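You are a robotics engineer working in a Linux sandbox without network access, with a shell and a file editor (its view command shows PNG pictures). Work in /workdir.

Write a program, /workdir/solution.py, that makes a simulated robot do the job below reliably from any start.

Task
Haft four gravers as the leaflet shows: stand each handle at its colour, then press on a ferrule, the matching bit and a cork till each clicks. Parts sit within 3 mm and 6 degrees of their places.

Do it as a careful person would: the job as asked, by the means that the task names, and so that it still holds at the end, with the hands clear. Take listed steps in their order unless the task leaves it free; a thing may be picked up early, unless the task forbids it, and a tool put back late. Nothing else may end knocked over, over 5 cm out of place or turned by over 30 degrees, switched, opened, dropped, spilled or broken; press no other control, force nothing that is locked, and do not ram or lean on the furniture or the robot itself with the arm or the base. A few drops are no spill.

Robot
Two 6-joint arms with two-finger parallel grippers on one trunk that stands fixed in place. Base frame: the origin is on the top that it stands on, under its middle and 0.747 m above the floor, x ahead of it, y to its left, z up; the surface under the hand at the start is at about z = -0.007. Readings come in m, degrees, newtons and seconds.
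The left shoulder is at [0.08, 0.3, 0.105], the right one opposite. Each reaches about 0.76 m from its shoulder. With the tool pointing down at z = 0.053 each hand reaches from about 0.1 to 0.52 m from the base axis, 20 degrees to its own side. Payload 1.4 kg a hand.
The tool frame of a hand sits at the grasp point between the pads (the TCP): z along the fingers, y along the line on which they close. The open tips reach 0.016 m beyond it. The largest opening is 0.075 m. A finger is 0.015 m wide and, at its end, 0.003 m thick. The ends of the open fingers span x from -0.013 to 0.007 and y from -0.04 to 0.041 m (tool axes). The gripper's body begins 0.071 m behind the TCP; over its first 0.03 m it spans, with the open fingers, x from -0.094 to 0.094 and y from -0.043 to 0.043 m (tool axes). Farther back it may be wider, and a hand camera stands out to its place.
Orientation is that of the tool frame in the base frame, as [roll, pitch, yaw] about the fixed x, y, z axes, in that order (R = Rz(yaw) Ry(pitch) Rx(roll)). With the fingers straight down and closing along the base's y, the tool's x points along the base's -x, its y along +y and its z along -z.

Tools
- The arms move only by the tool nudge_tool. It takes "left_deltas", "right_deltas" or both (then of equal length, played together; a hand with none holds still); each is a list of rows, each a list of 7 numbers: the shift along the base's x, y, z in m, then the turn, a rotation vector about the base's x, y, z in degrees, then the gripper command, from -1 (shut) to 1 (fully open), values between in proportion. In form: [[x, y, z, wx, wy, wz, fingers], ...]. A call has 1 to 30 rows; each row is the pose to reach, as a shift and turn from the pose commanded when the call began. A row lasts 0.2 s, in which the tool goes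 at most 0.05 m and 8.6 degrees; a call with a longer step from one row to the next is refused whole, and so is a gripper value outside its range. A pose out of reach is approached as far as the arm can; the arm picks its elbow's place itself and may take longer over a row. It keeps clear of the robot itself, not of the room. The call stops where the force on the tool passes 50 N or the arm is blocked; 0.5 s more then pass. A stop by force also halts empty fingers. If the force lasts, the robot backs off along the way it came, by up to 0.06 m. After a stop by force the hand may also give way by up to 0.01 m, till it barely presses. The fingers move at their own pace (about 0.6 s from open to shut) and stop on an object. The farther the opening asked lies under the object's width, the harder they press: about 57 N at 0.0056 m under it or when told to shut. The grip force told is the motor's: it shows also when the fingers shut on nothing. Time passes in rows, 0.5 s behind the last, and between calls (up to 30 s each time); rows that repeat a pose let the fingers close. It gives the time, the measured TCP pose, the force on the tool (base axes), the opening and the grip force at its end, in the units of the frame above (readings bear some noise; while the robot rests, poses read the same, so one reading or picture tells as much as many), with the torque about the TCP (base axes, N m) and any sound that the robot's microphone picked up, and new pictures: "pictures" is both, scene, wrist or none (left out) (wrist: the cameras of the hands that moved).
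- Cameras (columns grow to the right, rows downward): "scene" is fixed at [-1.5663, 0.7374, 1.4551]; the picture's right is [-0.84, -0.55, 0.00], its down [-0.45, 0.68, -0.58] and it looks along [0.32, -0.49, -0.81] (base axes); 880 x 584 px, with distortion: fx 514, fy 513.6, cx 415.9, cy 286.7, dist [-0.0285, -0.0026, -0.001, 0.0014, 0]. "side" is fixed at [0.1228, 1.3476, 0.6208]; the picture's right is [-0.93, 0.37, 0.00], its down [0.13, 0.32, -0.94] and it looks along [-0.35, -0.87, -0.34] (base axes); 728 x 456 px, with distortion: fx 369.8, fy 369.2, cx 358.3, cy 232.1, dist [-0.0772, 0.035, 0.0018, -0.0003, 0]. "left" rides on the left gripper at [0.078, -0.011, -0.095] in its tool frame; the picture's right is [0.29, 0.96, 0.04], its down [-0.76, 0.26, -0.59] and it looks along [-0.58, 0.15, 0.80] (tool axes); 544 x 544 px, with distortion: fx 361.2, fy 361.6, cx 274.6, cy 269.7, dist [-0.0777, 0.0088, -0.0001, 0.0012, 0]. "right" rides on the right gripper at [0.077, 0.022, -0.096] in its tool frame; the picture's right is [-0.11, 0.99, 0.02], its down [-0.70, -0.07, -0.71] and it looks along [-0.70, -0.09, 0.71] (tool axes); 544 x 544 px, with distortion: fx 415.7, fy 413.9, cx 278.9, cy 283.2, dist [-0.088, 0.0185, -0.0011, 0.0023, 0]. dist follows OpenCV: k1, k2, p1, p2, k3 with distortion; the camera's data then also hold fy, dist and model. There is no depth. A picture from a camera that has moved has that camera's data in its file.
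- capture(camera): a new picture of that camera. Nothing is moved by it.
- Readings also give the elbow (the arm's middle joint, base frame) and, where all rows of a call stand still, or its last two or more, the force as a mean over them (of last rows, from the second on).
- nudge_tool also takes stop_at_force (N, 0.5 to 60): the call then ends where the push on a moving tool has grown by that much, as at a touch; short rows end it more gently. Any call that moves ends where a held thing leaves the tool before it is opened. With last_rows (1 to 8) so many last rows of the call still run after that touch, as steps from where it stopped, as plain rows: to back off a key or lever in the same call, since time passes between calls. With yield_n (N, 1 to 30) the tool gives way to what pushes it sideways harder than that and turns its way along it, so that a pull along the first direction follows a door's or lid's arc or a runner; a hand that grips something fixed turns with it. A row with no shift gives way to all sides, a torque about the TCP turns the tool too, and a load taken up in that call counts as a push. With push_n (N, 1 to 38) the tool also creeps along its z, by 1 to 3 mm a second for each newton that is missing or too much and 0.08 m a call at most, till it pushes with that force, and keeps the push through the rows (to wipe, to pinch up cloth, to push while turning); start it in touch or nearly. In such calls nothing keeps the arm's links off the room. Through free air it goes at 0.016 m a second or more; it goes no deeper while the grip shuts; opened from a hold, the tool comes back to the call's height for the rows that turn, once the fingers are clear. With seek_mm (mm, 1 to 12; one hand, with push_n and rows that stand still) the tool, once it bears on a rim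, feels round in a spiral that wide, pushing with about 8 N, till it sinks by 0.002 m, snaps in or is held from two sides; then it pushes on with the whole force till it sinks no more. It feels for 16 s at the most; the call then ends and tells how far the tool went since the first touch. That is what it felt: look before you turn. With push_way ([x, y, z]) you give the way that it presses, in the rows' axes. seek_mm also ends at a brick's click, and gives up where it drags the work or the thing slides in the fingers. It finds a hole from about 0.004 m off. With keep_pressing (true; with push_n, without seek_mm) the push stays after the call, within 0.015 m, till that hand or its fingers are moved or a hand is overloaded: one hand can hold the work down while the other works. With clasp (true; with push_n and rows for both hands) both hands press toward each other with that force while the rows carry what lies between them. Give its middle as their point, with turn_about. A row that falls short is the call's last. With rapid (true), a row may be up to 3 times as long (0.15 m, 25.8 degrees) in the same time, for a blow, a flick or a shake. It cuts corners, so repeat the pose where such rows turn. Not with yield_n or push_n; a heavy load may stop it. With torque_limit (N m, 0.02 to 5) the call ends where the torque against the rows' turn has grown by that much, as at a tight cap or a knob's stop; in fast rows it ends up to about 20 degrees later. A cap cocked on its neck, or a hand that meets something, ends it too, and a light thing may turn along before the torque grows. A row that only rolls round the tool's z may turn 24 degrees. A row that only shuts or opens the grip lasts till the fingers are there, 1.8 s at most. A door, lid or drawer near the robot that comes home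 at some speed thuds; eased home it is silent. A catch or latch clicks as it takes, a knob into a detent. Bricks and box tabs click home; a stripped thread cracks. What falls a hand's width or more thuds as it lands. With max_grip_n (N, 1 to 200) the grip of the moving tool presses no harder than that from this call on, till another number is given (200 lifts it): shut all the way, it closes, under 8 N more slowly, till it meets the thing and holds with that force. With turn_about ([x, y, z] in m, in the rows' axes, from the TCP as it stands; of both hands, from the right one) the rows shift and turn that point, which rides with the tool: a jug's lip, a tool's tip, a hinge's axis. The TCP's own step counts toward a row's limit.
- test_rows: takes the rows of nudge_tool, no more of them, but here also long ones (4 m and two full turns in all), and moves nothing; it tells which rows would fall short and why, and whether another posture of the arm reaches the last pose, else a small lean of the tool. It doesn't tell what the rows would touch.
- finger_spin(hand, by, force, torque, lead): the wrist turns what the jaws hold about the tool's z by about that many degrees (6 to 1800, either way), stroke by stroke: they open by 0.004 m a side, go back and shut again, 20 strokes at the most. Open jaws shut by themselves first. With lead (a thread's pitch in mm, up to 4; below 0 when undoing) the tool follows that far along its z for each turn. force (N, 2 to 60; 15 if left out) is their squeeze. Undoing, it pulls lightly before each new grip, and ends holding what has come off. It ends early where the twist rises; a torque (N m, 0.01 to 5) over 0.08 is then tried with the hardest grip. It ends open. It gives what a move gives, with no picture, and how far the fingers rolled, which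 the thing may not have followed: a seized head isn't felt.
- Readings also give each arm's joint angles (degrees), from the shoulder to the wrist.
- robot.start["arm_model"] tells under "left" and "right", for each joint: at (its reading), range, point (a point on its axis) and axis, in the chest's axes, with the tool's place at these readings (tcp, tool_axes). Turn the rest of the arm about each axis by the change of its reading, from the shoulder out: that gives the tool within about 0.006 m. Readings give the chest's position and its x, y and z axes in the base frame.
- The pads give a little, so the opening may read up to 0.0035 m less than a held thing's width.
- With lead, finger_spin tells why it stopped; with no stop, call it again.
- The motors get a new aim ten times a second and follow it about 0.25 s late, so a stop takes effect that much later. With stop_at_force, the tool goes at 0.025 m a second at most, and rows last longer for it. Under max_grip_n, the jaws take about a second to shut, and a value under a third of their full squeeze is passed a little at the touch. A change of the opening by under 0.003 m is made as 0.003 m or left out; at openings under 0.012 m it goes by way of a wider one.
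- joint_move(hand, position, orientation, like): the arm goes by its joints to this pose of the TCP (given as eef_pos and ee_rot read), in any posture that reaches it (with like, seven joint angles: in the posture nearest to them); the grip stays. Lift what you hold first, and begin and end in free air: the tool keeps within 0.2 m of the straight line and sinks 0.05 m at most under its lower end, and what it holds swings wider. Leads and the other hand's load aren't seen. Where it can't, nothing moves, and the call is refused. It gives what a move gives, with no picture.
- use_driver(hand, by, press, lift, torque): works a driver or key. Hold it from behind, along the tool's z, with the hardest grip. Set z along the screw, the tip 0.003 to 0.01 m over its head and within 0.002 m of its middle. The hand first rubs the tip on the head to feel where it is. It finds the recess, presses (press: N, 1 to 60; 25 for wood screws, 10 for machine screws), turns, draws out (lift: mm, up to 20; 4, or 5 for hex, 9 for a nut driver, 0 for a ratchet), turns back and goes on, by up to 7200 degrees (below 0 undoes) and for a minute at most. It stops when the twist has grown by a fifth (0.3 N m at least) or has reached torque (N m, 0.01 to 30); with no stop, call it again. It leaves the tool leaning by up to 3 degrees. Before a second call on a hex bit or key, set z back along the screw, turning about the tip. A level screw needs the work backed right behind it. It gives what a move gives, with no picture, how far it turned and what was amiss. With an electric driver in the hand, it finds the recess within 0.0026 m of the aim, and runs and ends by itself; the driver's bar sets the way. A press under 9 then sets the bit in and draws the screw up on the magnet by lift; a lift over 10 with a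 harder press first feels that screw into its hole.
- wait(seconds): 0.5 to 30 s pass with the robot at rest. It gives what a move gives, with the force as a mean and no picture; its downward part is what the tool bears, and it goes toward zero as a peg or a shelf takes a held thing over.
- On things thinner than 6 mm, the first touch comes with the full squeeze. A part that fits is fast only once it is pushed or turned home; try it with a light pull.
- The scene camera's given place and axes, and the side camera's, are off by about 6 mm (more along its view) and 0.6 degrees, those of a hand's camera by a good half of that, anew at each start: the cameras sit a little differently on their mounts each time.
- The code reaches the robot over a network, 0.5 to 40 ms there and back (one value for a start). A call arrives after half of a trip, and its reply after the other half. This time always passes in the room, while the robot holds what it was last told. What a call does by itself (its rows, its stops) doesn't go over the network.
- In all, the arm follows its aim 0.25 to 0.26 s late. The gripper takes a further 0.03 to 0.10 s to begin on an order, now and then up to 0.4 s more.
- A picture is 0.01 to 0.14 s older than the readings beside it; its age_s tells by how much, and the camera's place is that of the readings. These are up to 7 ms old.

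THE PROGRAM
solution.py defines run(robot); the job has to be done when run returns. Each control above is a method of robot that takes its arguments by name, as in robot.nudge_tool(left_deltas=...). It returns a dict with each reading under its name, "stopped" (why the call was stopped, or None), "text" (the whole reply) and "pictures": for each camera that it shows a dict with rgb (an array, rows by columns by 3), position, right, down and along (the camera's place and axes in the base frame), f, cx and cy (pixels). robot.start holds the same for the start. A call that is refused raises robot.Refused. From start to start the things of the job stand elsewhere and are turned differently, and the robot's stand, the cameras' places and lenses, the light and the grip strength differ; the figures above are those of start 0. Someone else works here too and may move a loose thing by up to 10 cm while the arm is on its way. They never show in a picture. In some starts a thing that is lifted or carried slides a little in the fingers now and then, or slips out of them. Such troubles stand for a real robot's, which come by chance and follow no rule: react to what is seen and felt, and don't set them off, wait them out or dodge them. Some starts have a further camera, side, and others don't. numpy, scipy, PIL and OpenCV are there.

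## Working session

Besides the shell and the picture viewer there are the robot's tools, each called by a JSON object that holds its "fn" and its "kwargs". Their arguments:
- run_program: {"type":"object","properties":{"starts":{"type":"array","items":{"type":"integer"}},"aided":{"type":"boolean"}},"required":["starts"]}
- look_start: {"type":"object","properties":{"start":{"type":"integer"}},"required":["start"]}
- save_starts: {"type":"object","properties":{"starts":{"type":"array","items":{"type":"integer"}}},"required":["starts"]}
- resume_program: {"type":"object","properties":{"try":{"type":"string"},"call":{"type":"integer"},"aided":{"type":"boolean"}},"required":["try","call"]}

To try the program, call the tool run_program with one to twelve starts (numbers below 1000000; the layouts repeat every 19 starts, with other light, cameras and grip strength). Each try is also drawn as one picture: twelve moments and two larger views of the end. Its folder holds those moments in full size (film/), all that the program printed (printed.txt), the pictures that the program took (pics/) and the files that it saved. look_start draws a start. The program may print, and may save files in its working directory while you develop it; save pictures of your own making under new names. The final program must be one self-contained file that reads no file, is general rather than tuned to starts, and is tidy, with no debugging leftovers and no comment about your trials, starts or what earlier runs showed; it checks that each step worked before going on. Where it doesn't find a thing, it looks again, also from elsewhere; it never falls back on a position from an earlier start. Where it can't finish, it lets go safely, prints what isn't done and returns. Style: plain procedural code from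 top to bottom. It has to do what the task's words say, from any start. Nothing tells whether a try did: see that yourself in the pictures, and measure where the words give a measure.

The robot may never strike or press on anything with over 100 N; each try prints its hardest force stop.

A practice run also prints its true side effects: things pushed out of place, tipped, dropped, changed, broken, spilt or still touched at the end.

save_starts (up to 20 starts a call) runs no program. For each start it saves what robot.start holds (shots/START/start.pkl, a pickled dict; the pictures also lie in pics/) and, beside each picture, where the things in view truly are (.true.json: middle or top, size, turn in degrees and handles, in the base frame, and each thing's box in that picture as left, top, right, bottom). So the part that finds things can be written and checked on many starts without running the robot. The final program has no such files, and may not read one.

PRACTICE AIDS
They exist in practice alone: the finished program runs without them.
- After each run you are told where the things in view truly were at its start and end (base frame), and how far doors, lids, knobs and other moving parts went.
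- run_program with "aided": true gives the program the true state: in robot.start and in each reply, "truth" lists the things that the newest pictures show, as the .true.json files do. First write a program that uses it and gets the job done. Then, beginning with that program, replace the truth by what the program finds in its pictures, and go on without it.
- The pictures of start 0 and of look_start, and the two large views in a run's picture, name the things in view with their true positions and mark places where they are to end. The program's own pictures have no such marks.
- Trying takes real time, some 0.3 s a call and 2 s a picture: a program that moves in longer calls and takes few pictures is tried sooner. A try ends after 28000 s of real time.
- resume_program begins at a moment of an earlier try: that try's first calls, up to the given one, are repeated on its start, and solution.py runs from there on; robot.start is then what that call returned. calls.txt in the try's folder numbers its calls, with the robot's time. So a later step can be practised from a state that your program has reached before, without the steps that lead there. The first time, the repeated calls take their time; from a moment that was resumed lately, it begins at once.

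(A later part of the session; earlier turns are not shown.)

```bash
cd /workdir && cat src/p7_task.py | head -520
```

```text
# ---------------------------------------------------------------- looking

def is_fitted(part):
    return any(part is other for stack in job["stacks"] for other in stack)


def loose_parts():
    return [part for part in job["parts"] if part["pose"] is not None and not is_fitted(part)]


def missing_parts():
    return [part for part in job["parts"] if part["pose"] is None]


def something_moved():
    return not job["holder_known"] or any(not part["sought"] for part in missing_parts())


def is_gone(fit):
    return fit["sought"] > 45 and fit["share"] < 0.25


def look(hand):
    """Take a picture. It corrects the arm's errors, the holder's place and the hold, and shows which parts are gone."""
    arm, view = job[hand], photograph(hand)
    if arm["held"]:
        arm["held"]["pose"] = tool_pose(hand) @ arm["hold"]
    locate(view, fixed_solids()[3:] + other_solids())
    watched = loose_parts()
    if job["holder_known"]:
        doubt_anew(0, level_spread(MM, 0.6 * DEG))
        fit = fix_on(view, "holder", holder_edges(job["holder"]), other_solids(), 30)
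        job["holder_known"] = fit["sought"] < 100 or fit["share"] > 0.4
        watched += [stack[-1] for stack in job["stacks"] if stack and fit["share"] > LEAST_SHARE]
    view["tool"] = view["camera"] @ np.linalg.inv(arm["mount"])
    for part in watched:
        if part is arm["held"]:
            measure_hold(hand, view)
        elif is_gone(fit_part(part, part["pose"], spread(2 * MM, 2 * DEG), [view])):
            lose(part)
    return view


def centred(hold):
    """The nearest hold that lies squarely between the pads."""
    axis = hold[:3, 2]
    square = unit(axis * ([0, 1, 0] if abs(axis[1]) > 0.7 else [1, 0, 1]))
    return frame(hold[:3, 3] * [1, 0, 1], turn(np.cross(axis, square)) @ hold[:3, :3])


def suits_opening(hand, kind, hold):
    return -4 * MM < job[hand]["width"] - grip_on(kind, hold)[0] < 1.5 * MM


def likely_holds(hand):
    """The hold as it was or, if the fingers lost the part and caught it again, as it may be now."""
    arm, hold = job[hand], centred(job[hand]["hold"])
    down = -np.sign((tool_pose(hand) @ hold)[2, 2]) * UP
    slid = [hold @ frame(way * slide * down) for way in (1, -1) for slide in np.arange(3, 80, 6) * MM]
    return [other for other in slid if arm["caught"] and suits_opening(hand, arm["held"]["kind"], other)] or [hold]


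def measure_hold(hand, view):
    """Refine the hold by the view. The part may also have slid or swung between the pads."""
    part, holds, tool = job[hand]["held"], likely_holds(hand), view["tool"]
    narrow, wide = (turned_spread(spread([shift, 0.2 * MM, shift], np.array([0.6, angle, 0.6]) * DEG), tool[:3, :3])
                    for shift, angle in ((0.5 * MM, 1.2), (4 * MM, 10)))
    best = fit_part(part, tool @ holds[0], narrow, [view])
    for swing in np.array([0, 20, -20, 40, -40]) * DEG:
        for hold in holds if swing == 0 or best["share"] < 0.45 else []:
            guess = tool @ twist_frame(swing * np.eye(6)[4], PAD_POINTS[0]) @ hold
            fit = fit_part(part, fit_part(part, guess, wide, [view])["pose"], narrow, [view])
            if fit["share"] > max(0.45, best["share"] + 0.15) and fit["found"] > best["found"] + 4:
                best = fit
    part["pose"] = best["pose"]
    if part["kind"] == "cork":
        orient_cork(part, [view])
    job[hand].update(hold=np.linalg.inv(tool) @ part["pose"], caught=False)


def measure_loose(part, view):
    """Refine a loose part's place by the view. Tells whether it is still there."""
    fit = fit_part(part, part["pose"], spread([2.5 * MM, 2.5 * MM, 0.4 * MM], np.array([1, 1, 4]) * DEG), [view])
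    if fit["sought"] > 25 and fit["share"] < 0.38:
        lose(part)
        return False
    part["pose"] = fit["pose"]
    if part["kind"] == "cork":
        orient_cork(part, [view])
    return True


def as_read(view):
    """Turns places that the view shows into places as the arm's readings have them."""
    return true_tool(view["hand"], view["joints"], view["way"]) @ np.linalg.inv(view["tool"])


def viewpoints(hand, points, weights):
    """Joint readings in free air from which the camera looks down on the points, and how well it shows each."""
    random, count, mount = job["random"], 5000, job[hand]["mount"]
    axes = turn(random.normal(0, [0.4, 0.4, 0], (count, 3))) @ turn(random.uniform(-np.pi, np.pi, (count, 1)) * UP) * [1, -1, -1]
    targets = random.normal(random.choice(points, count, p=weights / weights.sum()), [0.05, 0.05, 0])
    tools = frame(targets - random.uniform(0.25, 0.38, (count, 1)) * axes[..., 2], axes) @ np.linalg.inv(mount)
    tools = tools[(joint_room(joints_for(hand, tools)) > 3 * DEG) & (tools[:, 2, 3] > table_height() + 0.15)][:80]
    for tool in tools[clearance(hand, tools, obstacles(hand)) >= TRAVEL_ROOM] if len(tools) else []:
        view = dict(job[hand]["view"], camera=tool @ mount)
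        eye = view["camera"][:3, 3]
        shown = in_picture(view, project(view, points), 30) & ~behind_fingers(view, points, 5 * MM)
        shown &= ~hidden_by(fixed_solids()[2:] + other_solids(), eye, points)
        yield hand, joints_for(hand, tool), eye, shown * np.minimum(1, 0.28 / np.linalg.norm(points - eye, axis=1)) ** 2


def find_hole(cork):
    """Look at a cork's ends till it is plain which one has the hole."""
    for _ in range(3):
        if cork["pose"] is None or cork["hole"] > 0.5 or something_moved():
            return
        ends = point_on("cork", cork["pose"], np.array([[-1.5], [24.7]]))
        choices = [(shown.max() * (unit(eye - ends.mean(0)) @ cork["pose"][:3, 2]) ** 2, hand, joints)
                   for side in SIDE for hand, joints, eye, shown in viewpoints(side, ends, np.ones(2))]
        if choices:
            _, hand, joints = max(choices, key=lambda choice: choice[0])
            if take_turn(hand) and travel(hand, joints):
                view = look(hand)
                if cork["pose"] is not None:
                    measure_loose(cork, view)


def find_on_gravers(views):
    """Look for the missing parts where they belong: one that slips may fall into place."""
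    for part in missing_parts():
        for index, stack in enumerate(job["stacks"]):
            seat = seat_pose(part["kind"], index)
            if part["pose"] is None and len(stack) == level_of(part["kind"]):
                fit = fit_part(part, seat, spread([MM, MM, 3 * MM], 2 * DEG), nearest_views(views, seat[:3, 3], 5))
                if fit["found"] > 90 and fit["share"] > LEAST_SHARE:
                    part["pose"] = fit["pose"]
                    if part["home"] == index:
                        stack.append(part)


def search(views=()):
    """Look from one place after another till the holder and the missing parts are found. Tells whether they are."""
    views, points = list(views), over_ground(TABLE[::8, ::8].reshape(-1, 3), 10 * MM)
    points = points[distances(fixed_solids()[4:], points, MM) > 0]
    seen = np.zeros(len(points))
    for leniency in np.linspace(0, 0.08, SEARCH_VIEWS):
        centres = [(job["board"][:3, 3], 0.3) if part["last"] is None else (part["last"], 0.08) for part in missing_parts()]
        centres += [] if job["holder_known"] else [(job["holder"][:3, 3], 0.12)]
        if not centres:
            break
        weights = 0.4 ** seen * sum(size / (size ** 2 + ((points - centre)[:, :2] ** 2).sum(1)) ** 2 for centre, size in centres)
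        eyes = np.array([UP] + [view["camera"][:3, 3] for view in views])
        hands = [hand for hand in SIDE if not job[OTHER[hand]]["held"]]
        choices = [choice for hand in hands for choice in viewpoints(hand, points, weights)]
        if not choices:
            continue
        merits = [shown @ weights * min(np.linalg.norm(eyes - eye, axis=1).min() + 0.05, 0.17) * (0.85 if is_parked(hand) else 1)
                  for hand, _, eye, shown in choices]
        hand, joints, _, shown = choices[np.argmax(merits)]
        if take_turn(hand) and travel(hand, joints):
            views.append(look(hand))
            seen += shown
            if len(views) > 1 and (job["holder_known"] or find_holder(views)):
                find_parts(views, leniency)
                find_on_gravers(views)
    for part in missing_parts():
        part["sought"] = True
    return job["holder_known"] and not missing_parts()


def survey():
    """Look the table over with both hands, and find all that is on it."""
    views = []
    for aside in (0, 12 * DEG):
        for hand in SIDE:
            rise(hand, 0.04)
            for joints in [PARKED, *(SURVEY - aside * np.eye(6)[0]), PARKED]:
                if follow(hand, paced(hand, [job[hand]["joints"], joints], 36 * MM)) and joints is not PARKED:
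                    views.append(photograph(hand))
        if calibrate(views):
            find_parts(views)
            search(views)
            return True
    return False


# ---------------------------------------------------------------- picking up and fitting

def descend(hand, tool):
    """Come down exactly onto this pose of the tool."""
    goal = carry(tool, PAD_POINTS[0])
    if not reach(hand, shifted(tool, GAP * way_out(tool)), 10 * MM, 3 * MM):
        return False
    trim(hand, PAD_POINTS[0], goal, 0.6 * MM)
    return all(carry(tool_pose(hand), PAD_POINTS[0])[2] < goal[2] + MM or lower(hand, PAD_POINTS[0], goal[2]) for _ in range(2))


def pick_up(plan):
    """Grip the part where a close look shows it, and lift it. Tells whether it is in the hand."""
    hand, part = plan["hand"], plan["part"]
    arm, kind, planned = job[hand], part["kind"], part["pose"]
    hold = np.linalg.inv(plan["tool"]) @ planned
    way = way_out(plan["tool"])
    arm["opening"] = plan["opening"]
    if not (take_turn(hand) and travel(hand, joints_for(hand, shifted(plan["tool"], hover_height(kind, hold, plan["tool"]) * way)))):
        return False
    view = look(hand)
    if something_moved() or not measure_loose(part, view) or not is_near(part["pose"], planned, 3.5 * MM, 12 * DEG):
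        return False
    tool = as_read(view) @ part["pose"] @ np.linalg.inv(hold)
    if descend(hand, tool):
        set_fingers(hand, 0)
        arm["hold"] = np.linalg.inv(tool_pose(hand)) @ as_read(view) @ part["pose"]
        if suits_opening(hand, kind, hold):
            arm.update(held=part, caught=False)
            rise(hand, 40 * MM)
            look(hand)
            return arm["held"] is not None
    set_fingers(hand, plan["opening"])
    rise(hand, hover_height(kind, hold, plan["tool"]))
    lose(part)
    return False


def release(hand, opening):
    lift = hover_height(job[hand]["held"]["kind"], job[hand]["hold"], tool_pose(hand))
    part = let_go(hand)
    set_fingers(hand, opening)
    rise(hand, lift)
    return part


def upright(hand, stance, foot):
    """The tool's pose nearest to `stance` at which the held part stands upright with its foot at `foot`."""
    arm = job[hand]
    axes = turn(np.cross(stance[:3, :3] @ arm["hold"][:3, 2], UP)) @ stance[:3, :3]
    return frame(foot - axes @ point_on(arm["held"]["kind"], arm["hold"], 0), axes)


def full_depth(kind):
    return (SHAPES[kind]["mouth"] - SHAPES[kind]["seat"]) * job["mm"]


def mouth_for(kind, index):
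    return point_on(kind, seat_pose(kind, index), 0) + full_depth(kind) * UP


def top_of(base, index, view):
    """The top of this graver's handle or bit by the arm's readings; None if the view shows that it is gone."""
    doubt = spread([0.8 * MM, 0.8 * MM, 0.15 * MM] if view["located"] else 1.5 * MM, 0.5 * DEG)
    fit = fit_part(base, seat_pose(base["kind"], index), doubt, [view])
    if is_gone(fit):
        job["holder_known"] = False
        return None
    if fit["share"] > 0.4:
        base["pose"] = fit["pose"]
    return carry(as_read(view) @ base["pose"], length_of(base["kind"]) / 2 * UP)


def sight_mouth(hand, index):
    """Look where the held part's foot has to meet the graver; None if the part or the graver has shifted much."""
    arm, hold = job[hand], job[hand]["hold"]
    view = look(hand)
    stack = job["stacks"][index]
    if not (arm["held"] and job["holder_known"] and len(stack) == level_of(arm["held"]["kind"])
            and is_near(arm["hold"], hold, 3 * MM, 8 * DEG)):
        return None
    return top_of(stack[::2][-1], index, view) if stack else carry(as_read(view), mouth_for("handle", index))


def bear_down(hand, local, mouth, force, sink=0.0):
    """Press the tool's point `local` on, and steer it back if it leans off the graver's line. Gives its depth."""
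    point = carry(tool_pose(hand), local)
    aside = (point - mouth) * [1, 1, 0]
    back = 0.7 * max(np.linalg.norm(aside) - (0.8 + 0.15 * force) * MM, 0)
    push(hand, point, force, -back * unit(aside) - sink * UP)
    return mouth[2] - carry(tool_pose(hand), local)[2]


def press(hand, local, mouth, most_depth, most_force):
    """Sink the tool's point `local` into the mouth and press, harder step by step, till it clicks.

    What bears on a rim is not forced. Gives the depth that was reached.
    """
    held, clicks, depth = job[hand]["held"], job["clicks"], 0
    trim(hand, local, mouth, 0.3 * MM)
    lower(hand, local, mouth[2] - 3.5 * MM)
    for force in (1, 1, 2, 3, *range(6, most_force + 1, 4)):
        depth = bear_down(hand, local, mouth, force, np.clip(most_depth - depth, 0, 5 * MM if force < 6 else 2 * MM))
        if job["clicks"] > clicks or depth < 2.5 * MM or job["reply"]["stopped"] or job[hand]["held"] is not held:
            break
    for share in (0.4, 0.1, 0) if force > 3 else (0,):
        depth = bear_down(hand, local, mouth, share * force)
    return depth


def is_in(hand, mouth, depth, clicks):
    """Whether the held part has clicked since that count, or is at least in so far that it may be let go."""
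    arm, kind = job[hand], job[hand]["held"]["kind"]
    if kind == "handle":
        return depth > full_depth(kind) - 3 * MM
    if job["clicks"] > clicks or depth < 5 * MM:
        return job["clicks"] > clicks
    look(hand)
    offset = point_on(kind, tool_pose(hand) @ arm["hold"], 0) - mouth
    return arm["held"] and offset[2] < -5 * MM and np.linalg.norm(offset[:2]) < 4 * MM


def fit_to_graver(hand, goal, attempt):
    """Tells whether the held part could be brought onto the goal's graver."""
    arm, index, stance = job[hand], goal["index"], goal["tool"]
    kind, clicks, depth = arm["held"]["kind"], job["clicks"], 0
    if (stance @ arm["hold"])[2, 2] < 0:
        arm["hold"] = arm["hold"] * [1, -1, -1, 1]
    if not travel(hand, joints_for(hand, upright(hand, stance, mouth_for(kind, index) + 20 * MM * UP))):
        return False
    mouth = sight_mouth(hand, index)
    away = unit((stance @ arm["mount"])[:3, 2] * [1, 1, 0])
    for along, across in AIM_OFFSETS * (1 + 0.5 * attempt):
        if mouth is None or not arm["held"] or not reach(hand, upright(hand, stance, mouth + GAP * UP), 10 * MM, 2 * MM):
            return False
        mouth = sight_mouth(hand, index)
        if mouth is not None and is_near(tool_pose(hand), upright(hand, stance, mouth + GAP * UP), 4.5 * MM, 2.5 * DEG):
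            if kind == "ferrule":
                # The later it touched the rim, the nearer to the camera it is than it looks.
                along += 0.65 * np.clip(depth + 0.5 * MM, -1.5 * MM, 2.5 * MM)
            aim = mouth + along * away + across * np.cross(UP, away)
            depth = press(hand, point_on(kind, arm["hold"], 0), aim, full_depth(kind), 0 if kind == "handle" else MOST_FORCE)
            if arm["held"] and is_in(hand, mouth, depth, clicks):
                return True
    return False


def tamp(hand, index):
    """Press with the fingertips on the rim of a ferrule that sits on its handle."""
    handle, axes = job["stacks"][index][0], tool_pose(hand)[:3, :3]
    corner = TIP_CORNERS[(TIP_CORNERS @ axes[2]).argmin()]
    set_fingers(hand, TAMP_OPENING * job["mm"])
    for _ in range(2):
        top = top_of(handle, index, look(hand))
        if top is None or something_moved() or not reach(hand, frame(top + 2 * GAP * UP - axes @ corner, axes), 10 * MM, 2 * MM):
            return
    press(hand, corner, top + GAP * UP, GAP, MOST_FORCE)
    rise(hand, 36 * MM)


def leave_on_graver(hand, goal, clicks):
    """Let go of the part, see to it that it has clicked since that count, and check that it stays.

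    A ferrule may slide in the grip before it clicks. It is then tamped, and failing that fitted anew.
    """
    part, index = release(hand, goal["opening"]), goal["index"]
    kind = part["kind"]
    part["pose"] = seat_pose(kind, index)
    for _ in range(3):
        if kind == "ferrule" and job["clicks"] == clicks and not something_moved():
            tamp(hand, index)
    part["home"] = index if kind == "handle" or job["clicks"] > clicks else None
    if part["pose"] is not None and (part["home"] == index or kind != "ferrule"):
        job["stacks"][index].append(part)
    look(hand)
    return is_fitted(part)


def put_down(hand, goal):
    """Set the held part on the felt. It has to be looked for afterwards, since it may roll or tip."""
    arm = job[hand]
    if np.isfinite(goal["cost"]):
        lift = hover_height(arm["held"]["kind"], arm["hold"], goal["tool"]) * way_out(goal["tool"])
        if travel(hand, joints_for(hand, shifted(goal["tool"], lift))) and descend(hand, shifted(goal["tool"], -1.5 * MM * UP)):
            lose(release(hand, goal["opening"]))


def deliver(hand, may_fit):
    """Fit the held part to a graver and check it there, or else put it down. Tells whether it is fitted."""
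    arm = job[hand]
    for attempt in range(5):
        if arm["held"] and arm["caught"]:
            look(hand)
        if not job["holder_known"]:
            search()
        if not arm["held"]:
            break
        goal, clicks = choose_goal(hand, may_fit and job["holder_known"] and attempt < 3), job["clicks"]
        if goal["index"] is None:
            put_down(hand, goal)
        elif fit_to_graver(hand, goal, attempt):
            return leave_on_graver(hand, goal, clicks)
        job["failures"].append(goal["tool"])
        rise(hand, 25 * MM)
    return False


# ---------------------------------------------------------------- the job

def haft_gravers():
    """Fit the parts kind by kind in the leaflet's order, till all are home or too much has gone wrong."""
    setbacks = 0
    while setbacks < MOST_SETBACKS and not all(map(is_fitted, job["parts"])) and not any(job[hand]["held"] for hand in SIDE):
        kind = next(part["kind"] for part in job["parts"] if not is_fitted(part))
        for cork in loose_parts() if kind == "cork" else []:
            find_hole(cork)
        due = [part for part in loose_parts() if part["kind"] == kind]
        if something_moved() or not due:
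            setbacks += 0 if search() else 4
            continue
        plan = plan_ahead(kind) or choose_pick(due)
        if not np.isfinite(plan["cost"]):
            lose(due[0])
            setbacks += 6
        elif not pick_up(plan):
            job["failures"].append(plan["tool"])
            setbacks += 1
        elif not deliver(plan["hand"], plan["part"]["kind"] == kind):
            setbacks += 1


def run(robot):
    begin(robot)
    if survey():
        haft_gravers()
        for hand in SIDE:
            deliver(hand, False)
            take_turn(OTHER[hand])
    else:
        print("The parts board and the holder were not found.")
    undone = [name_of(part) for part in job["parts"] if not is_fitted(part) or part["home"] is None]
    print("Not home: " + ", ".join(undone) if undone else "All four gravers are hafted.")
```

```bash
cd /workdir && cat src/p1_geom.py
```

```text
"""Haft four gravers: handles into the holder, then ferrules, bits and corks onto them.

Every picture of a hand camera is located against the edges of the parts board. These
fixes train a model of each arm's error, and the parts are measured by fitting their
turned profiles to the pictures. Lengths are in metres and angles in radians, but the
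shape tables are in millimetres; the parts' common size factor is measured at the start.
"""
import cv2
import numpy as np
from scipy.optimize import linear_sum_assignment
from scipy.sparse.csgraph import dijkstra
from scipy.spatial.transform import Rotation

MM = 0.001
DEG = np.pi / 180
UP = np.array([0.0, 0.0, 1.0])
SIDE = {"left": 1, "right": -1}
OTHER = {"left": "right", "right": "left"}
COLOURS = ("red", "blue", "green", "yellow")

# The arm: joints are base, shoulder, elbow, wrist pitch, wrist yaw and roll.
ARM_FOOT = np.array([0.06, 0.3, 0.105])
SHOULDER_OUT, UPPER_ARM, FOREARM, FOREARM_RISE, WRIST_LINK = 0.02, 0.264, 0.245, 0.06, 0.074
WRIST_TO_TCP = np.array([0.044, 0.0, 0.1663])
JOINT_LOW = np.array([-100, -80, 32, -86, 4, -116]) * DEG
JOINT_HIGH = np.array([110, 110, 173, 87.5, 176, 116]) * DEG
JOINT_LAG = np.array([0.17, 0.68, 0.55, 0.62, 0.48, 0.3]) * DEG
JOINT_STEP = np.array([0.08, 0.12, 0.18, 0.06, 0.06, 0.2]) * DEG
JOINT_STIFFNESS = np.array([80, 80, 80, 10, 10, 10])
ARM_MASSES = np.array([0.95, 0.45, 0.75, 0.6])
ERROR_SPREAD = np.array([[2, 2, 2, 7, 12, 4], [4, 4, 4, 20, 20, 20], [15, 15, 15, 35, 35, 35],
                         [4, 4, 4, 10, 10, 10], [0.1, 2, 2, 3, 3, 3], [3, 1, 1, 1, 2, 2]]) / 1000
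JOINT_LEVER = np.array([0.4, 0.4, 0.35, 0.27, 0.2, 0.12])
PARKED = np.array([-20, -12, 106, 76, 90, 0]) * DEG
SURVEY = np.array([[12, 0, 94, 84, 108, -78], [38, 0, 94, 84, 110, -55], [62, 16, 78, 84, 110, -35],
                   [55, 12, 81, 82, 93, 35], [38, -15, 108, 86, 90, 8], [11, -15, 107, 68, 61, -53]]) * DEG
FULL_OPENING, SPARE_OPENINGS = 0.075, (12 * MM, 6 * MM)
TRAVEL_ROOM, HEADROOM = 25 * MM, 0.58
REGRIP_COST, MOST_SETBACKS, SEARCH_VIEWS = 4, 36, 8
GAP, MOST_FORCE, TAMP_OPENING = 6 * MM, 42, 15
# Where to aim a part that has not gone in, along and across the camera's view.
AIM_OFFSETS = np.array([[0, 0], [0, 0], [0.7, 0], [-0.7, 0], [0, 0.5], [0, -0.5]]) * MM

# A finger, by tool z: its thickness and the x of its slanted edge. Its straight edge is at FINGER_FRONT.
FINGER_Z = np.array([-57, -50, -39, -11, 16]) * MM
FINGER_THICK = np.array([32, 28, 19.5, 7.6, 2.6]) * MM
FINGER_BACK = np.array([-98, -98, -57, -29.5, -5]) * MM
FINGER_FRONT = 7 * MM
FINGER_TIP, TIP_CORNERS = np.array([1, 0, 16]) * MM, np.array([[5.5, 0, 16], [-4.5, 0, 15]]) * MM
# Points of the pads at which a part's axis may cross them, or meet them if it is held by its ends.
PAD_POINTS = np.array([[0.5, 0, 11], [0.5, 0, 12.8], [4, 0, 13.3], [-2, 0, 13.3]]) * MM
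END_POINTS = np.array([[0.5, 0, 11], [4, 0, 13.3], [7, 0, 16], [0.5, 0, 17], [8, 0, 11]]) * MM
# Its outline as the hand's camera sees it: x, distance outward from the pad, z.
FINGER_OUTLINE = np.array([[6.7, 19.7, -40], [6.8, 7.6, -11.2], [7, 2.6, 15.95], [6.05, 0.05, 16.15],
                           [-5.9, -0.3, 14.8], [-50, 2.15, -34.4]])

# The board's frame has its origin on the felt's middle, x away from the robot and y to its left.
BOARD_HALF, FELT_HALF, BOARD_THICK, RIM_DROP = (111.0, 241.5), (105.4, 235.9), 11.7, 0.64
HOLDER_X, HOLDER_HALF_Y, HOLDER_TOP = (-29.3, 28.8), 108.2, 25.05
SOCKET_X, SOCKET_PITCH, SOCKET_RADIUS = 4.7, 53.2, 15.35
HOLDER_GREY = np.array([130.0, 133.0, 138.0])
TAB_X, TAB_HALF_Y = -15.45, 14.6
RACK_HALF_X, RACK_Y, RACK_TOP = 96.7, (-206.9, -179.85), 20.25
LEAFLET_HALF, LEAFLET_LENGTH, LEAFLET_SLOPE, LEAFLET_LIFT = 0.2104, 0.297, 60 * DEG, 0.0055

# Turned parts, foot at z = 0. "wall" is the outer profile (z, r), "rims" the circles that show as
# edges, "band" the coloured stretch, "bore" the hole's mouth (z, r) and "hull" the cylinders round
# the part (z, z, r). Its foot meets the graver at "mouth" over the felt and is home at "seat";
# "press" is the force it may need, "grips" are the heights at which it may be held, and "sharp" is
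# how well its edges show.
SHAPES = {
    "handle": dict(wall=[(0, 14.2), (1, 14.8), (18, 14.8), (31.5, 14.8), (36, 14.3), (41, 12.9), (46, 10.8),
                         (50, 9.3), (53, 9.4), (56, 10.1), (56.1, 7.1), (66.8, 7.1), (67.5, 6.6)],
                   rims=[(0.7, 14.7), (56, 10.1), (56.1, 7.1), (67.1, 7.0)], band=(18, 31.5), bore=(66.5, 3.2),
                   hull=[(0, 40, 14.8), (40, 56.1, 11), (56.1, 67.5, 7.1)], mouth=HOLDER_TOP, seat=8.1, press=0,
                   grips=(29, 16, 63.5), sharp=1),
    "ferrule": dict(wall=[(0, 9.3), (11, 9.3)], rims=[(0, 9.3), (11, 9.3), (11, 7.8)], band=None, bore=None,
                    hull=[(0, 11, 9.3)], mouth=75.6, seat=64.2, press=29, grips=(5.5, 7.5, 9), sharp=0.95),
    "bit": dict(wall=[(0, 2.7), (18, 2.7), (18.1, 5.7), (25.5, 5.7), (38.5, 5.7), (41, 5.7), (51, 4.4), (74.7, 4.2),
                      (74.8, 2.5), (85, 2.5), (92.8, 0.4)],
                rims=[(0, 2.6), (18.1, 5.7), (74.7, 4.2), (92.8, 0.4)], band=(25.5, 38.5), bore=None,
                hull=[(0, 18, 2.7), (18, 47, 5.7), (47, 92.8, 4.3)], mouth=75.6, seat=57.6, press=25,
                grips=(58, 67, 30), sharp=0.85),
    "cork": dict(wall=[(0, 8.15), (23.2, 8.15)], rims=[(0, 8.1), (23.2, 8.1)], band=None, bore=None,
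                 hull=[(0, 23.2, 8.15)], mouth=150.4, seat=132.3, press=20, grips=(12, 17, 7), sharp=1),
}
# How the logarithms of red, green and blue change on leaving each colour.
LEAVING = {"red": (-2, 1.5, 0.5), "blue": (2, 0, -2), "green": (1.5, -3, 1.5), "yellow": (-1, -1.5, 2.5),
           None: (0, 0, 0)}
# Hues as log(red / green) and log(blue / green), and how far each may stray.
HUES = {"red": (1.0, -0.05, 0.25, 0.25), "blue": (-0.4, 0.57, 0.25, 0.25), "green": (-0.72, -0.82, 0.2, 0.25),
        "yellow": (0.2, -1.4, 0.18, 0.42), "ferrule": (-0.05, -0.8, 0.2, 0.24), "cork": (0.2, -0.3, 0.12, 0.15),
        "felt": (-0.45, -0.18, 0.22, 0.25), "grey": (0, 0.03, 0.09, 0.11)}
SURE_SHARE, LEAST_SHARE = 0.7, 0.56
CELL = 2.5 * MM
TABLE = np.stack(np.meshgrid(np.arange(0.02, 0.64, CELL), np.arange(-0.52, 0.52, CELL), [0.0], indexing="ij"), -1)[:, :, 0]

job = {}


# ---------------------------------------------------------------- geometry

def unit(v):
    return v / (np.linalg.norm(v, axis=-1, keepdims=True) + 1e-12)


def turn(rotvec):
    return Rotation.from_rotvec(rotvec).as_matrix()


def frame(position, axes=np.eye(3)):
    position = np.asarray(position, float)
    pose = np.zeros(np.broadcast_shapes(position.shape[:-1], axes.shape[:-2]) + (4, 4))
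    pose[..., :3, :3], pose[..., :3, 3], pose[..., 3, 3] = axes, position, 1
    return pose


def carry(pose, points):
    """Points (or one point) of the frame `pose` (or of a stack of frames) in the outer frame."""
    points = np.asarray(points, float)
    if points.ndim == 1:
        return pose[..., :3, :3] @ points + pose[..., :3, 3]
    return points @ np.swapaxes(pose[..., :3, :3], -1, -2) + pose[..., None, :3, 3]


def shifted(pose, shift):
    return frame(pose[..., :3, 3] + shift, pose[..., :3, :3])


def nudged(pose, twist):
    """The pose shifted by twist[:3] and turned about its own origin by twist[3:]."""
    return frame(pose[..., :3, 3] + twist[..., :3], turn(twist[..., 3:]) @ pose[..., :3, :3])


def twist_between(start, end):
    return np.r_[end[:3, 3] - start[:3, 3], Rotation.from_matrix(end[:3, :3] @ start[:3, :3].T).as_rotvec()]


def is_near(pose, other, shift, angle):
    twist = twist_between(pose, other)
    return np.linalg.norm(twist[:3]) < shift and np.linalg.norm(twist[3:]) < angle


def spread(shift, angle):
    """Covariance of a twist from the deviations of its shift and its turn."""
    return np.diag(np.r_[np.ones(3) * shift, np.ones(3) * angle] ** 2)


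def level_spread(shift, angle):
    return spread([shift, shift, 1e-5], [1e-4, 1e-4, angle])


def turned_spread(covariance, axes):
    both = np.kron(np.eye(2), axes)
    return both @ covariance @ both.T


def axes_along(axis):
    """Some frame whose z is `axis`."""
    z = unit(np.asarray(axis, float))
    y = unit(np.cross(z, [1, 0, 0]) if abs(z[2]) > 0.7 else np.cross(UP, z))
    return np.c_[np.cross(y, z), y, z]


def tool_axes(heading, tilt):
    """Fingers closing level and leaning by `tilt` from straight down toward `heading`; the camera trails."""
    heading, tilt = np.broadcast_arrays(heading, tilt)
    angles = np.stack([np.zeros(heading.shape), -tilt, heading], -1)
    return Rotation.from_euler("xyz", angles).as_matrix() * [-1, 1, -1]


def combinations(*values):
    return [grid.ravel() for grid in np.meshgrid(*values, indexing="ij")]


# ---------------------------------------------------------------- the arm's kinematics

def arm_chain(hand, joints):
    """The tool's pose, and a point and the direction of each joint's axis."""
    side = SIDE[hand]
    base, shoulder, elbow, pitch, yaw, roll = np.moveaxis(np.asarray(joints)[..., None], -2, 0)
    out = np.cos(base) * [1, 0, 0] - np.sin(base) * [0, side, 0]
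    across = np.cross(UP, out)
    fore = shoulder + elbow - np.pi / 2
    link = np.cos(fore + pitch) * out - np.sin(fore + pitch) * UP
    hinge = np.sin(fore + pitch) * out + np.cos(fore + pitch) * UP
    foot = ARM_FOOT * [1, side, 1] + 0 * out
    p1 = foot + SHOULDER_OUT * out
    p2 = p1 + UPPER_ARM * (np.sin(shoulder) * out + np.cos(shoulder) * UP)
    p3 = (p2 + FOREARM * (np.cos(fore) * out - np.sin(fore) * UP)
          + FOREARM_RISE * (np.sin(fore) * out + np.cos(fore) * UP))
    wrist = p3 + WRIST_LINK * link
    z = np.sin(yaw) * link - side * np.cos(yaw) * across
    x = -np.cos(roll) * hinge + side * np.sin(roll) * np.cross(z, hinge)
    axes = np.stack([x, np.cross(z, x), z], -1)
    points = np.stack([foot, p1, p2, p3, wrist, wrist], -2)
    directions = np.stack([-side * UP + 0 * out, across, across, across, side * hinge, -side * z], -2)
    return frame(wrist + axes @ WRIST_TO_TCP, axes), points, directions


def solve_joints(hand, pose):
    """Joint angles at which the arm reads `pose`; the elbow's is out of range where that is too far."""
    side = SIDE[hand]
    x, z = pose[..., :3, 0], pose[..., :3, 2]
    wrist = pose[..., :3, 3] - pose[..., :3, :3] @ WRIST_TO_TCP - ARM_FOOT * [1, side, 1]
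    out = unit(wrist * [1, 1, 0])
    across = np.cross(UP, out)
    dip = np.arctan2(-z[..., 2], (z * out).sum(-1))
    yaw = np.arccos(np.clip(-side * (z * across).sum(-1), -1, 1))
    hinge = np.sin(dip)[..., None] * out + np.cos(dip)[..., None] * UP
    roll = np.arctan2(side * (x * np.cross(z, hinge)).sum(-1), -(x * hinge).sum(-1))
    reach = (wrist * out).sum(-1) - SHOULDER_OUT - WRIST_LINK * np.cos(dip)
    height = wrist[..., 2] + WRIST_LINK * np.sin(dip)
    fore = np.hypot(FOREARM, FOREARM_RISE)
    cosine = (reach ** 2 + height ** 2 - UPPER_ARM ** 2 - fore ** 2) / (2 * UPPER_ARM * fore)
    bend = np.arccos(np.clip(cosine, -1, 1))
    shoulder = np.arctan2(reach, height) - np.arctan2(fore * np.sin(bend), UPPER_ARM + fore * np.cos(bend))
    elbow = bend + np.arctan2(FOREARM_RISE, FOREARM)
    base = -side * np.arctan2(out[..., 1], out[..., 0])
    return np.stack([base, shoulder, elbow, dip - shoulder - elbow + np.pi / 2, yaw, roll], -1)


def joint_room(joints):
    return np.minimum(joints - JOINT_LOW, JOINT_HIGH - joints).min(-1)


def jacobian(hand, joints, point):
    """How `point`, riding with the tool, shifts and turns with each joint."""
    _, points, directions = arm_chain(hand, joints)
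    return np.swapaxes(np.concatenate([np.cross(directions, point[..., None, :] - points), directions], -1), -1, -2)


# ---------------------------------------------------------------- the things on the table
# A solid is a box (pose, half sizes) widened in its x and y by a radius, so a cylinder is one too.

def length_of(kind):
    return SHAPES[kind]["wall"][-1][0] * job["mm"]


def radius_of(kind):
    return max(r for _, r in SHAPES[kind]["wall"]) * job["mm"]


def point_on(kind, pose, height):
    """The point of a part's axis `height` mm over its foot. A part's frame lies in its middle."""
    return pose[..., :3, 3] + pose[..., :3, 2] * (height * job["mm"] - length_of(kind) / 2)


def socket_y(index):
    return SOCKET_PITCH * (1.5 - index)


def seat_pose(kind, index):
    foot = carry(job["holder"], np.array([SOCKET_X, socket_y(index), SHAPES[kind]["seat"]]) * job["mm"])
    return frame(foot + length_of(kind) / 2 * UP)


def table_height():
    return job["board"][2, 3] - BOARD_THICK * job["mm"]


def box_solid(pose, spans, scale=1.0):
    low, high = np.array(spans).T * scale
    return pose @ frame((low + high) / 2), (high - low) / 2 - [MM, MM, 0], MM


def rack_solid():
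    return box_solid(job["board"], [(-RACK_HALF_X, RACK_HALF_X), RACK_Y, (-50, RACK_TOP)], job["mm"])


def fixed_solids():
    both, mm = np.array([-1, 1]), job["mm"]
    solids = [box_solid(np.eye(4), [2 * both, 2 * both, (-1, table_height())]),
              box_solid(job["board"], [both * BOARD_HALF[0], both * BOARD_HALF[1], (-50, 0)], mm),
              rack_solid(),
              box_solid(job["holder"], [HOLDER_X, both * HOLDER_HALF_Y, (-50, HOLDER_TOP)], mm),
              box_solid(job["leaflet"], [(-0.01, LEAFLET_LENGTH), both * LEAFLET_HALF, (-0.17, 0.002)]),
              (np.eye(4), 0.8 * UP, 0.05)]
    for side in both:
        foot = frame(ARM_FOOT * [1, side, 0])
        solids += [(foot, 0.21 * UP, 0.05), box_solid(foot, [0.04 * both, 0.1 * both, 0.012 * both])]
    return solids


def part_solids(kind, pose):
    return [(frame(point_on(kind, pose, (low + high) / 2), pose[:3, :3]), (high - low) / 2 * job["mm"] * UP, radius * job["mm"])
            for low, high, radius in SHAPES[kind]["hull"]]


def other_solids(*left_out):
    """The parts whose place is known, but for those left out."""
    return [solid for part in job["parts"] if part["pose"] is not None and not any(part is other for other in left_out)
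            for solid in part_solids(part["kind"], part["pose"])]


def distances(solids, points, limit):
    """From each point to the nearest solid, up to `limit`; negative inside."""
    flat = points.reshape(-1, 3)
    nearest = np.full(len(flat), float(limit))
    low, high = flat.min(0, initial=9) - limit, flat.max(0, initial=-9) + limit
    y, z = flat.T[1:].copy()
    for pose, half, radius in solids:
        middle, extent = pose[:3, 3], np.abs(pose[:3, :3]) @ (half + [radius, radius, 0])
        if (middle + extent > low).all() and (middle - extent < high).all():
            near = np.flatnonzero((z < middle[2] + extent[2] + limit) & (np.abs(y - middle[1]) < extent[1] + limit))
            beyond = np.abs((flat[near] - middle) @ pose[:3, :3]) - half
            side = np.hypot(*np.maximum(beyond[:, :2], 0).T) - radius
            away = np.hypot(np.maximum(side, 0), np.maximum(beyond[:, 2], 0)) + np.minimum(np.maximum(side, beyond[:, 2]), 0)
            nearest[near] = np.minimum(nearest[near], away)
    return nearest.reshape(points.shape[:-1])


def hidden_by(solids, eyes, points, margin=0.0, farthest=0.99):
    """Which lines of sight meet a solid before the `farthest` share of the way to their point."""
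    rays = (points - eyes).reshape(-1, 3)
    starts, ways = np.broadcast_to(eyes, (points - eyes).shape).reshape(-1, 3), unit(rays)
    hidden = np.zeros(len(rays), bool)
    for pose, half, radius in solids:
        size, apart = half + [radius, radius, 0] + margin, starts - pose[:3, 3]
        near = np.flatnonzero(np.einsum("ij,ij->i", apart, apart) - np.einsum("ij,ij->i", apart, ways) ** 2 < size @ size)
        if len(near):
            start, ray = apart[near] @ pose[:3, :3], rays[near] @ pose[:3, :3] + 1e-12
            enter = ((-np.sign(ray) * size - start) / ray).max(1, initial=0)
            leave = ((np.sign(ray) * size - start) / ray).min(1, initial=farthest)
            closest = np.clip(-(start * ray)[:, :2].sum(1) / (ray[:, :2] ** 2).sum(1), enter, leave)
            off_axis = np.linalg.norm((start + closest[:, None] * ray)[:, :2], axis=1)
            hidden[near] |= (enter < leave) & (off_axis < size[0] + half[1])
    return hidden.reshape((points - eyes).shape[:-1])


def ground_height(points, solids):
    """The top of the highest of these level boxes at each point."""
    return np.max([np.where((np.abs((points - pose[:3, 3]) @ pose[:3, :2]) < half[:2] + radius).all(-1), pose[2, 3] + half[2], -1)
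                   for pose, half, radius in solids], 0)


def wall_points(kind):
    heights, radii = np.array(SHAPES[kind]["wall"], float).T
    rings = [circle_edges(z * UP, np.interp(z, heights, radii), 12)[:, :3] for z in np.linspace(0, heights[-1], 9)]
    return np.vstack(rings) * job["mm"] - length_of(kind) / 2 * UP


def can_rest(part, pose):
    """Whether the part would be borne on both sides of its middle, and sink into nothing."""
    points = carry(pose, wall_points(part["kind"]))
    gaps = distances(fixed_solids() + other_solids(part), points, 5 * MM)
    along = (points[gaps < 3 * MM] - pose[:3, 3]) @ unit(pose[:3, 2] * [1, 1, 0])
    in_a_hole = SHAPES[part["kind"]]["band"] and pose[2, 2] > 0.9
    return in_a_hole or (gaps.min() > -3 * MM and along.min(initial=1) < 2 * MM and along.max(initial=-1) > -2 * MM)
```

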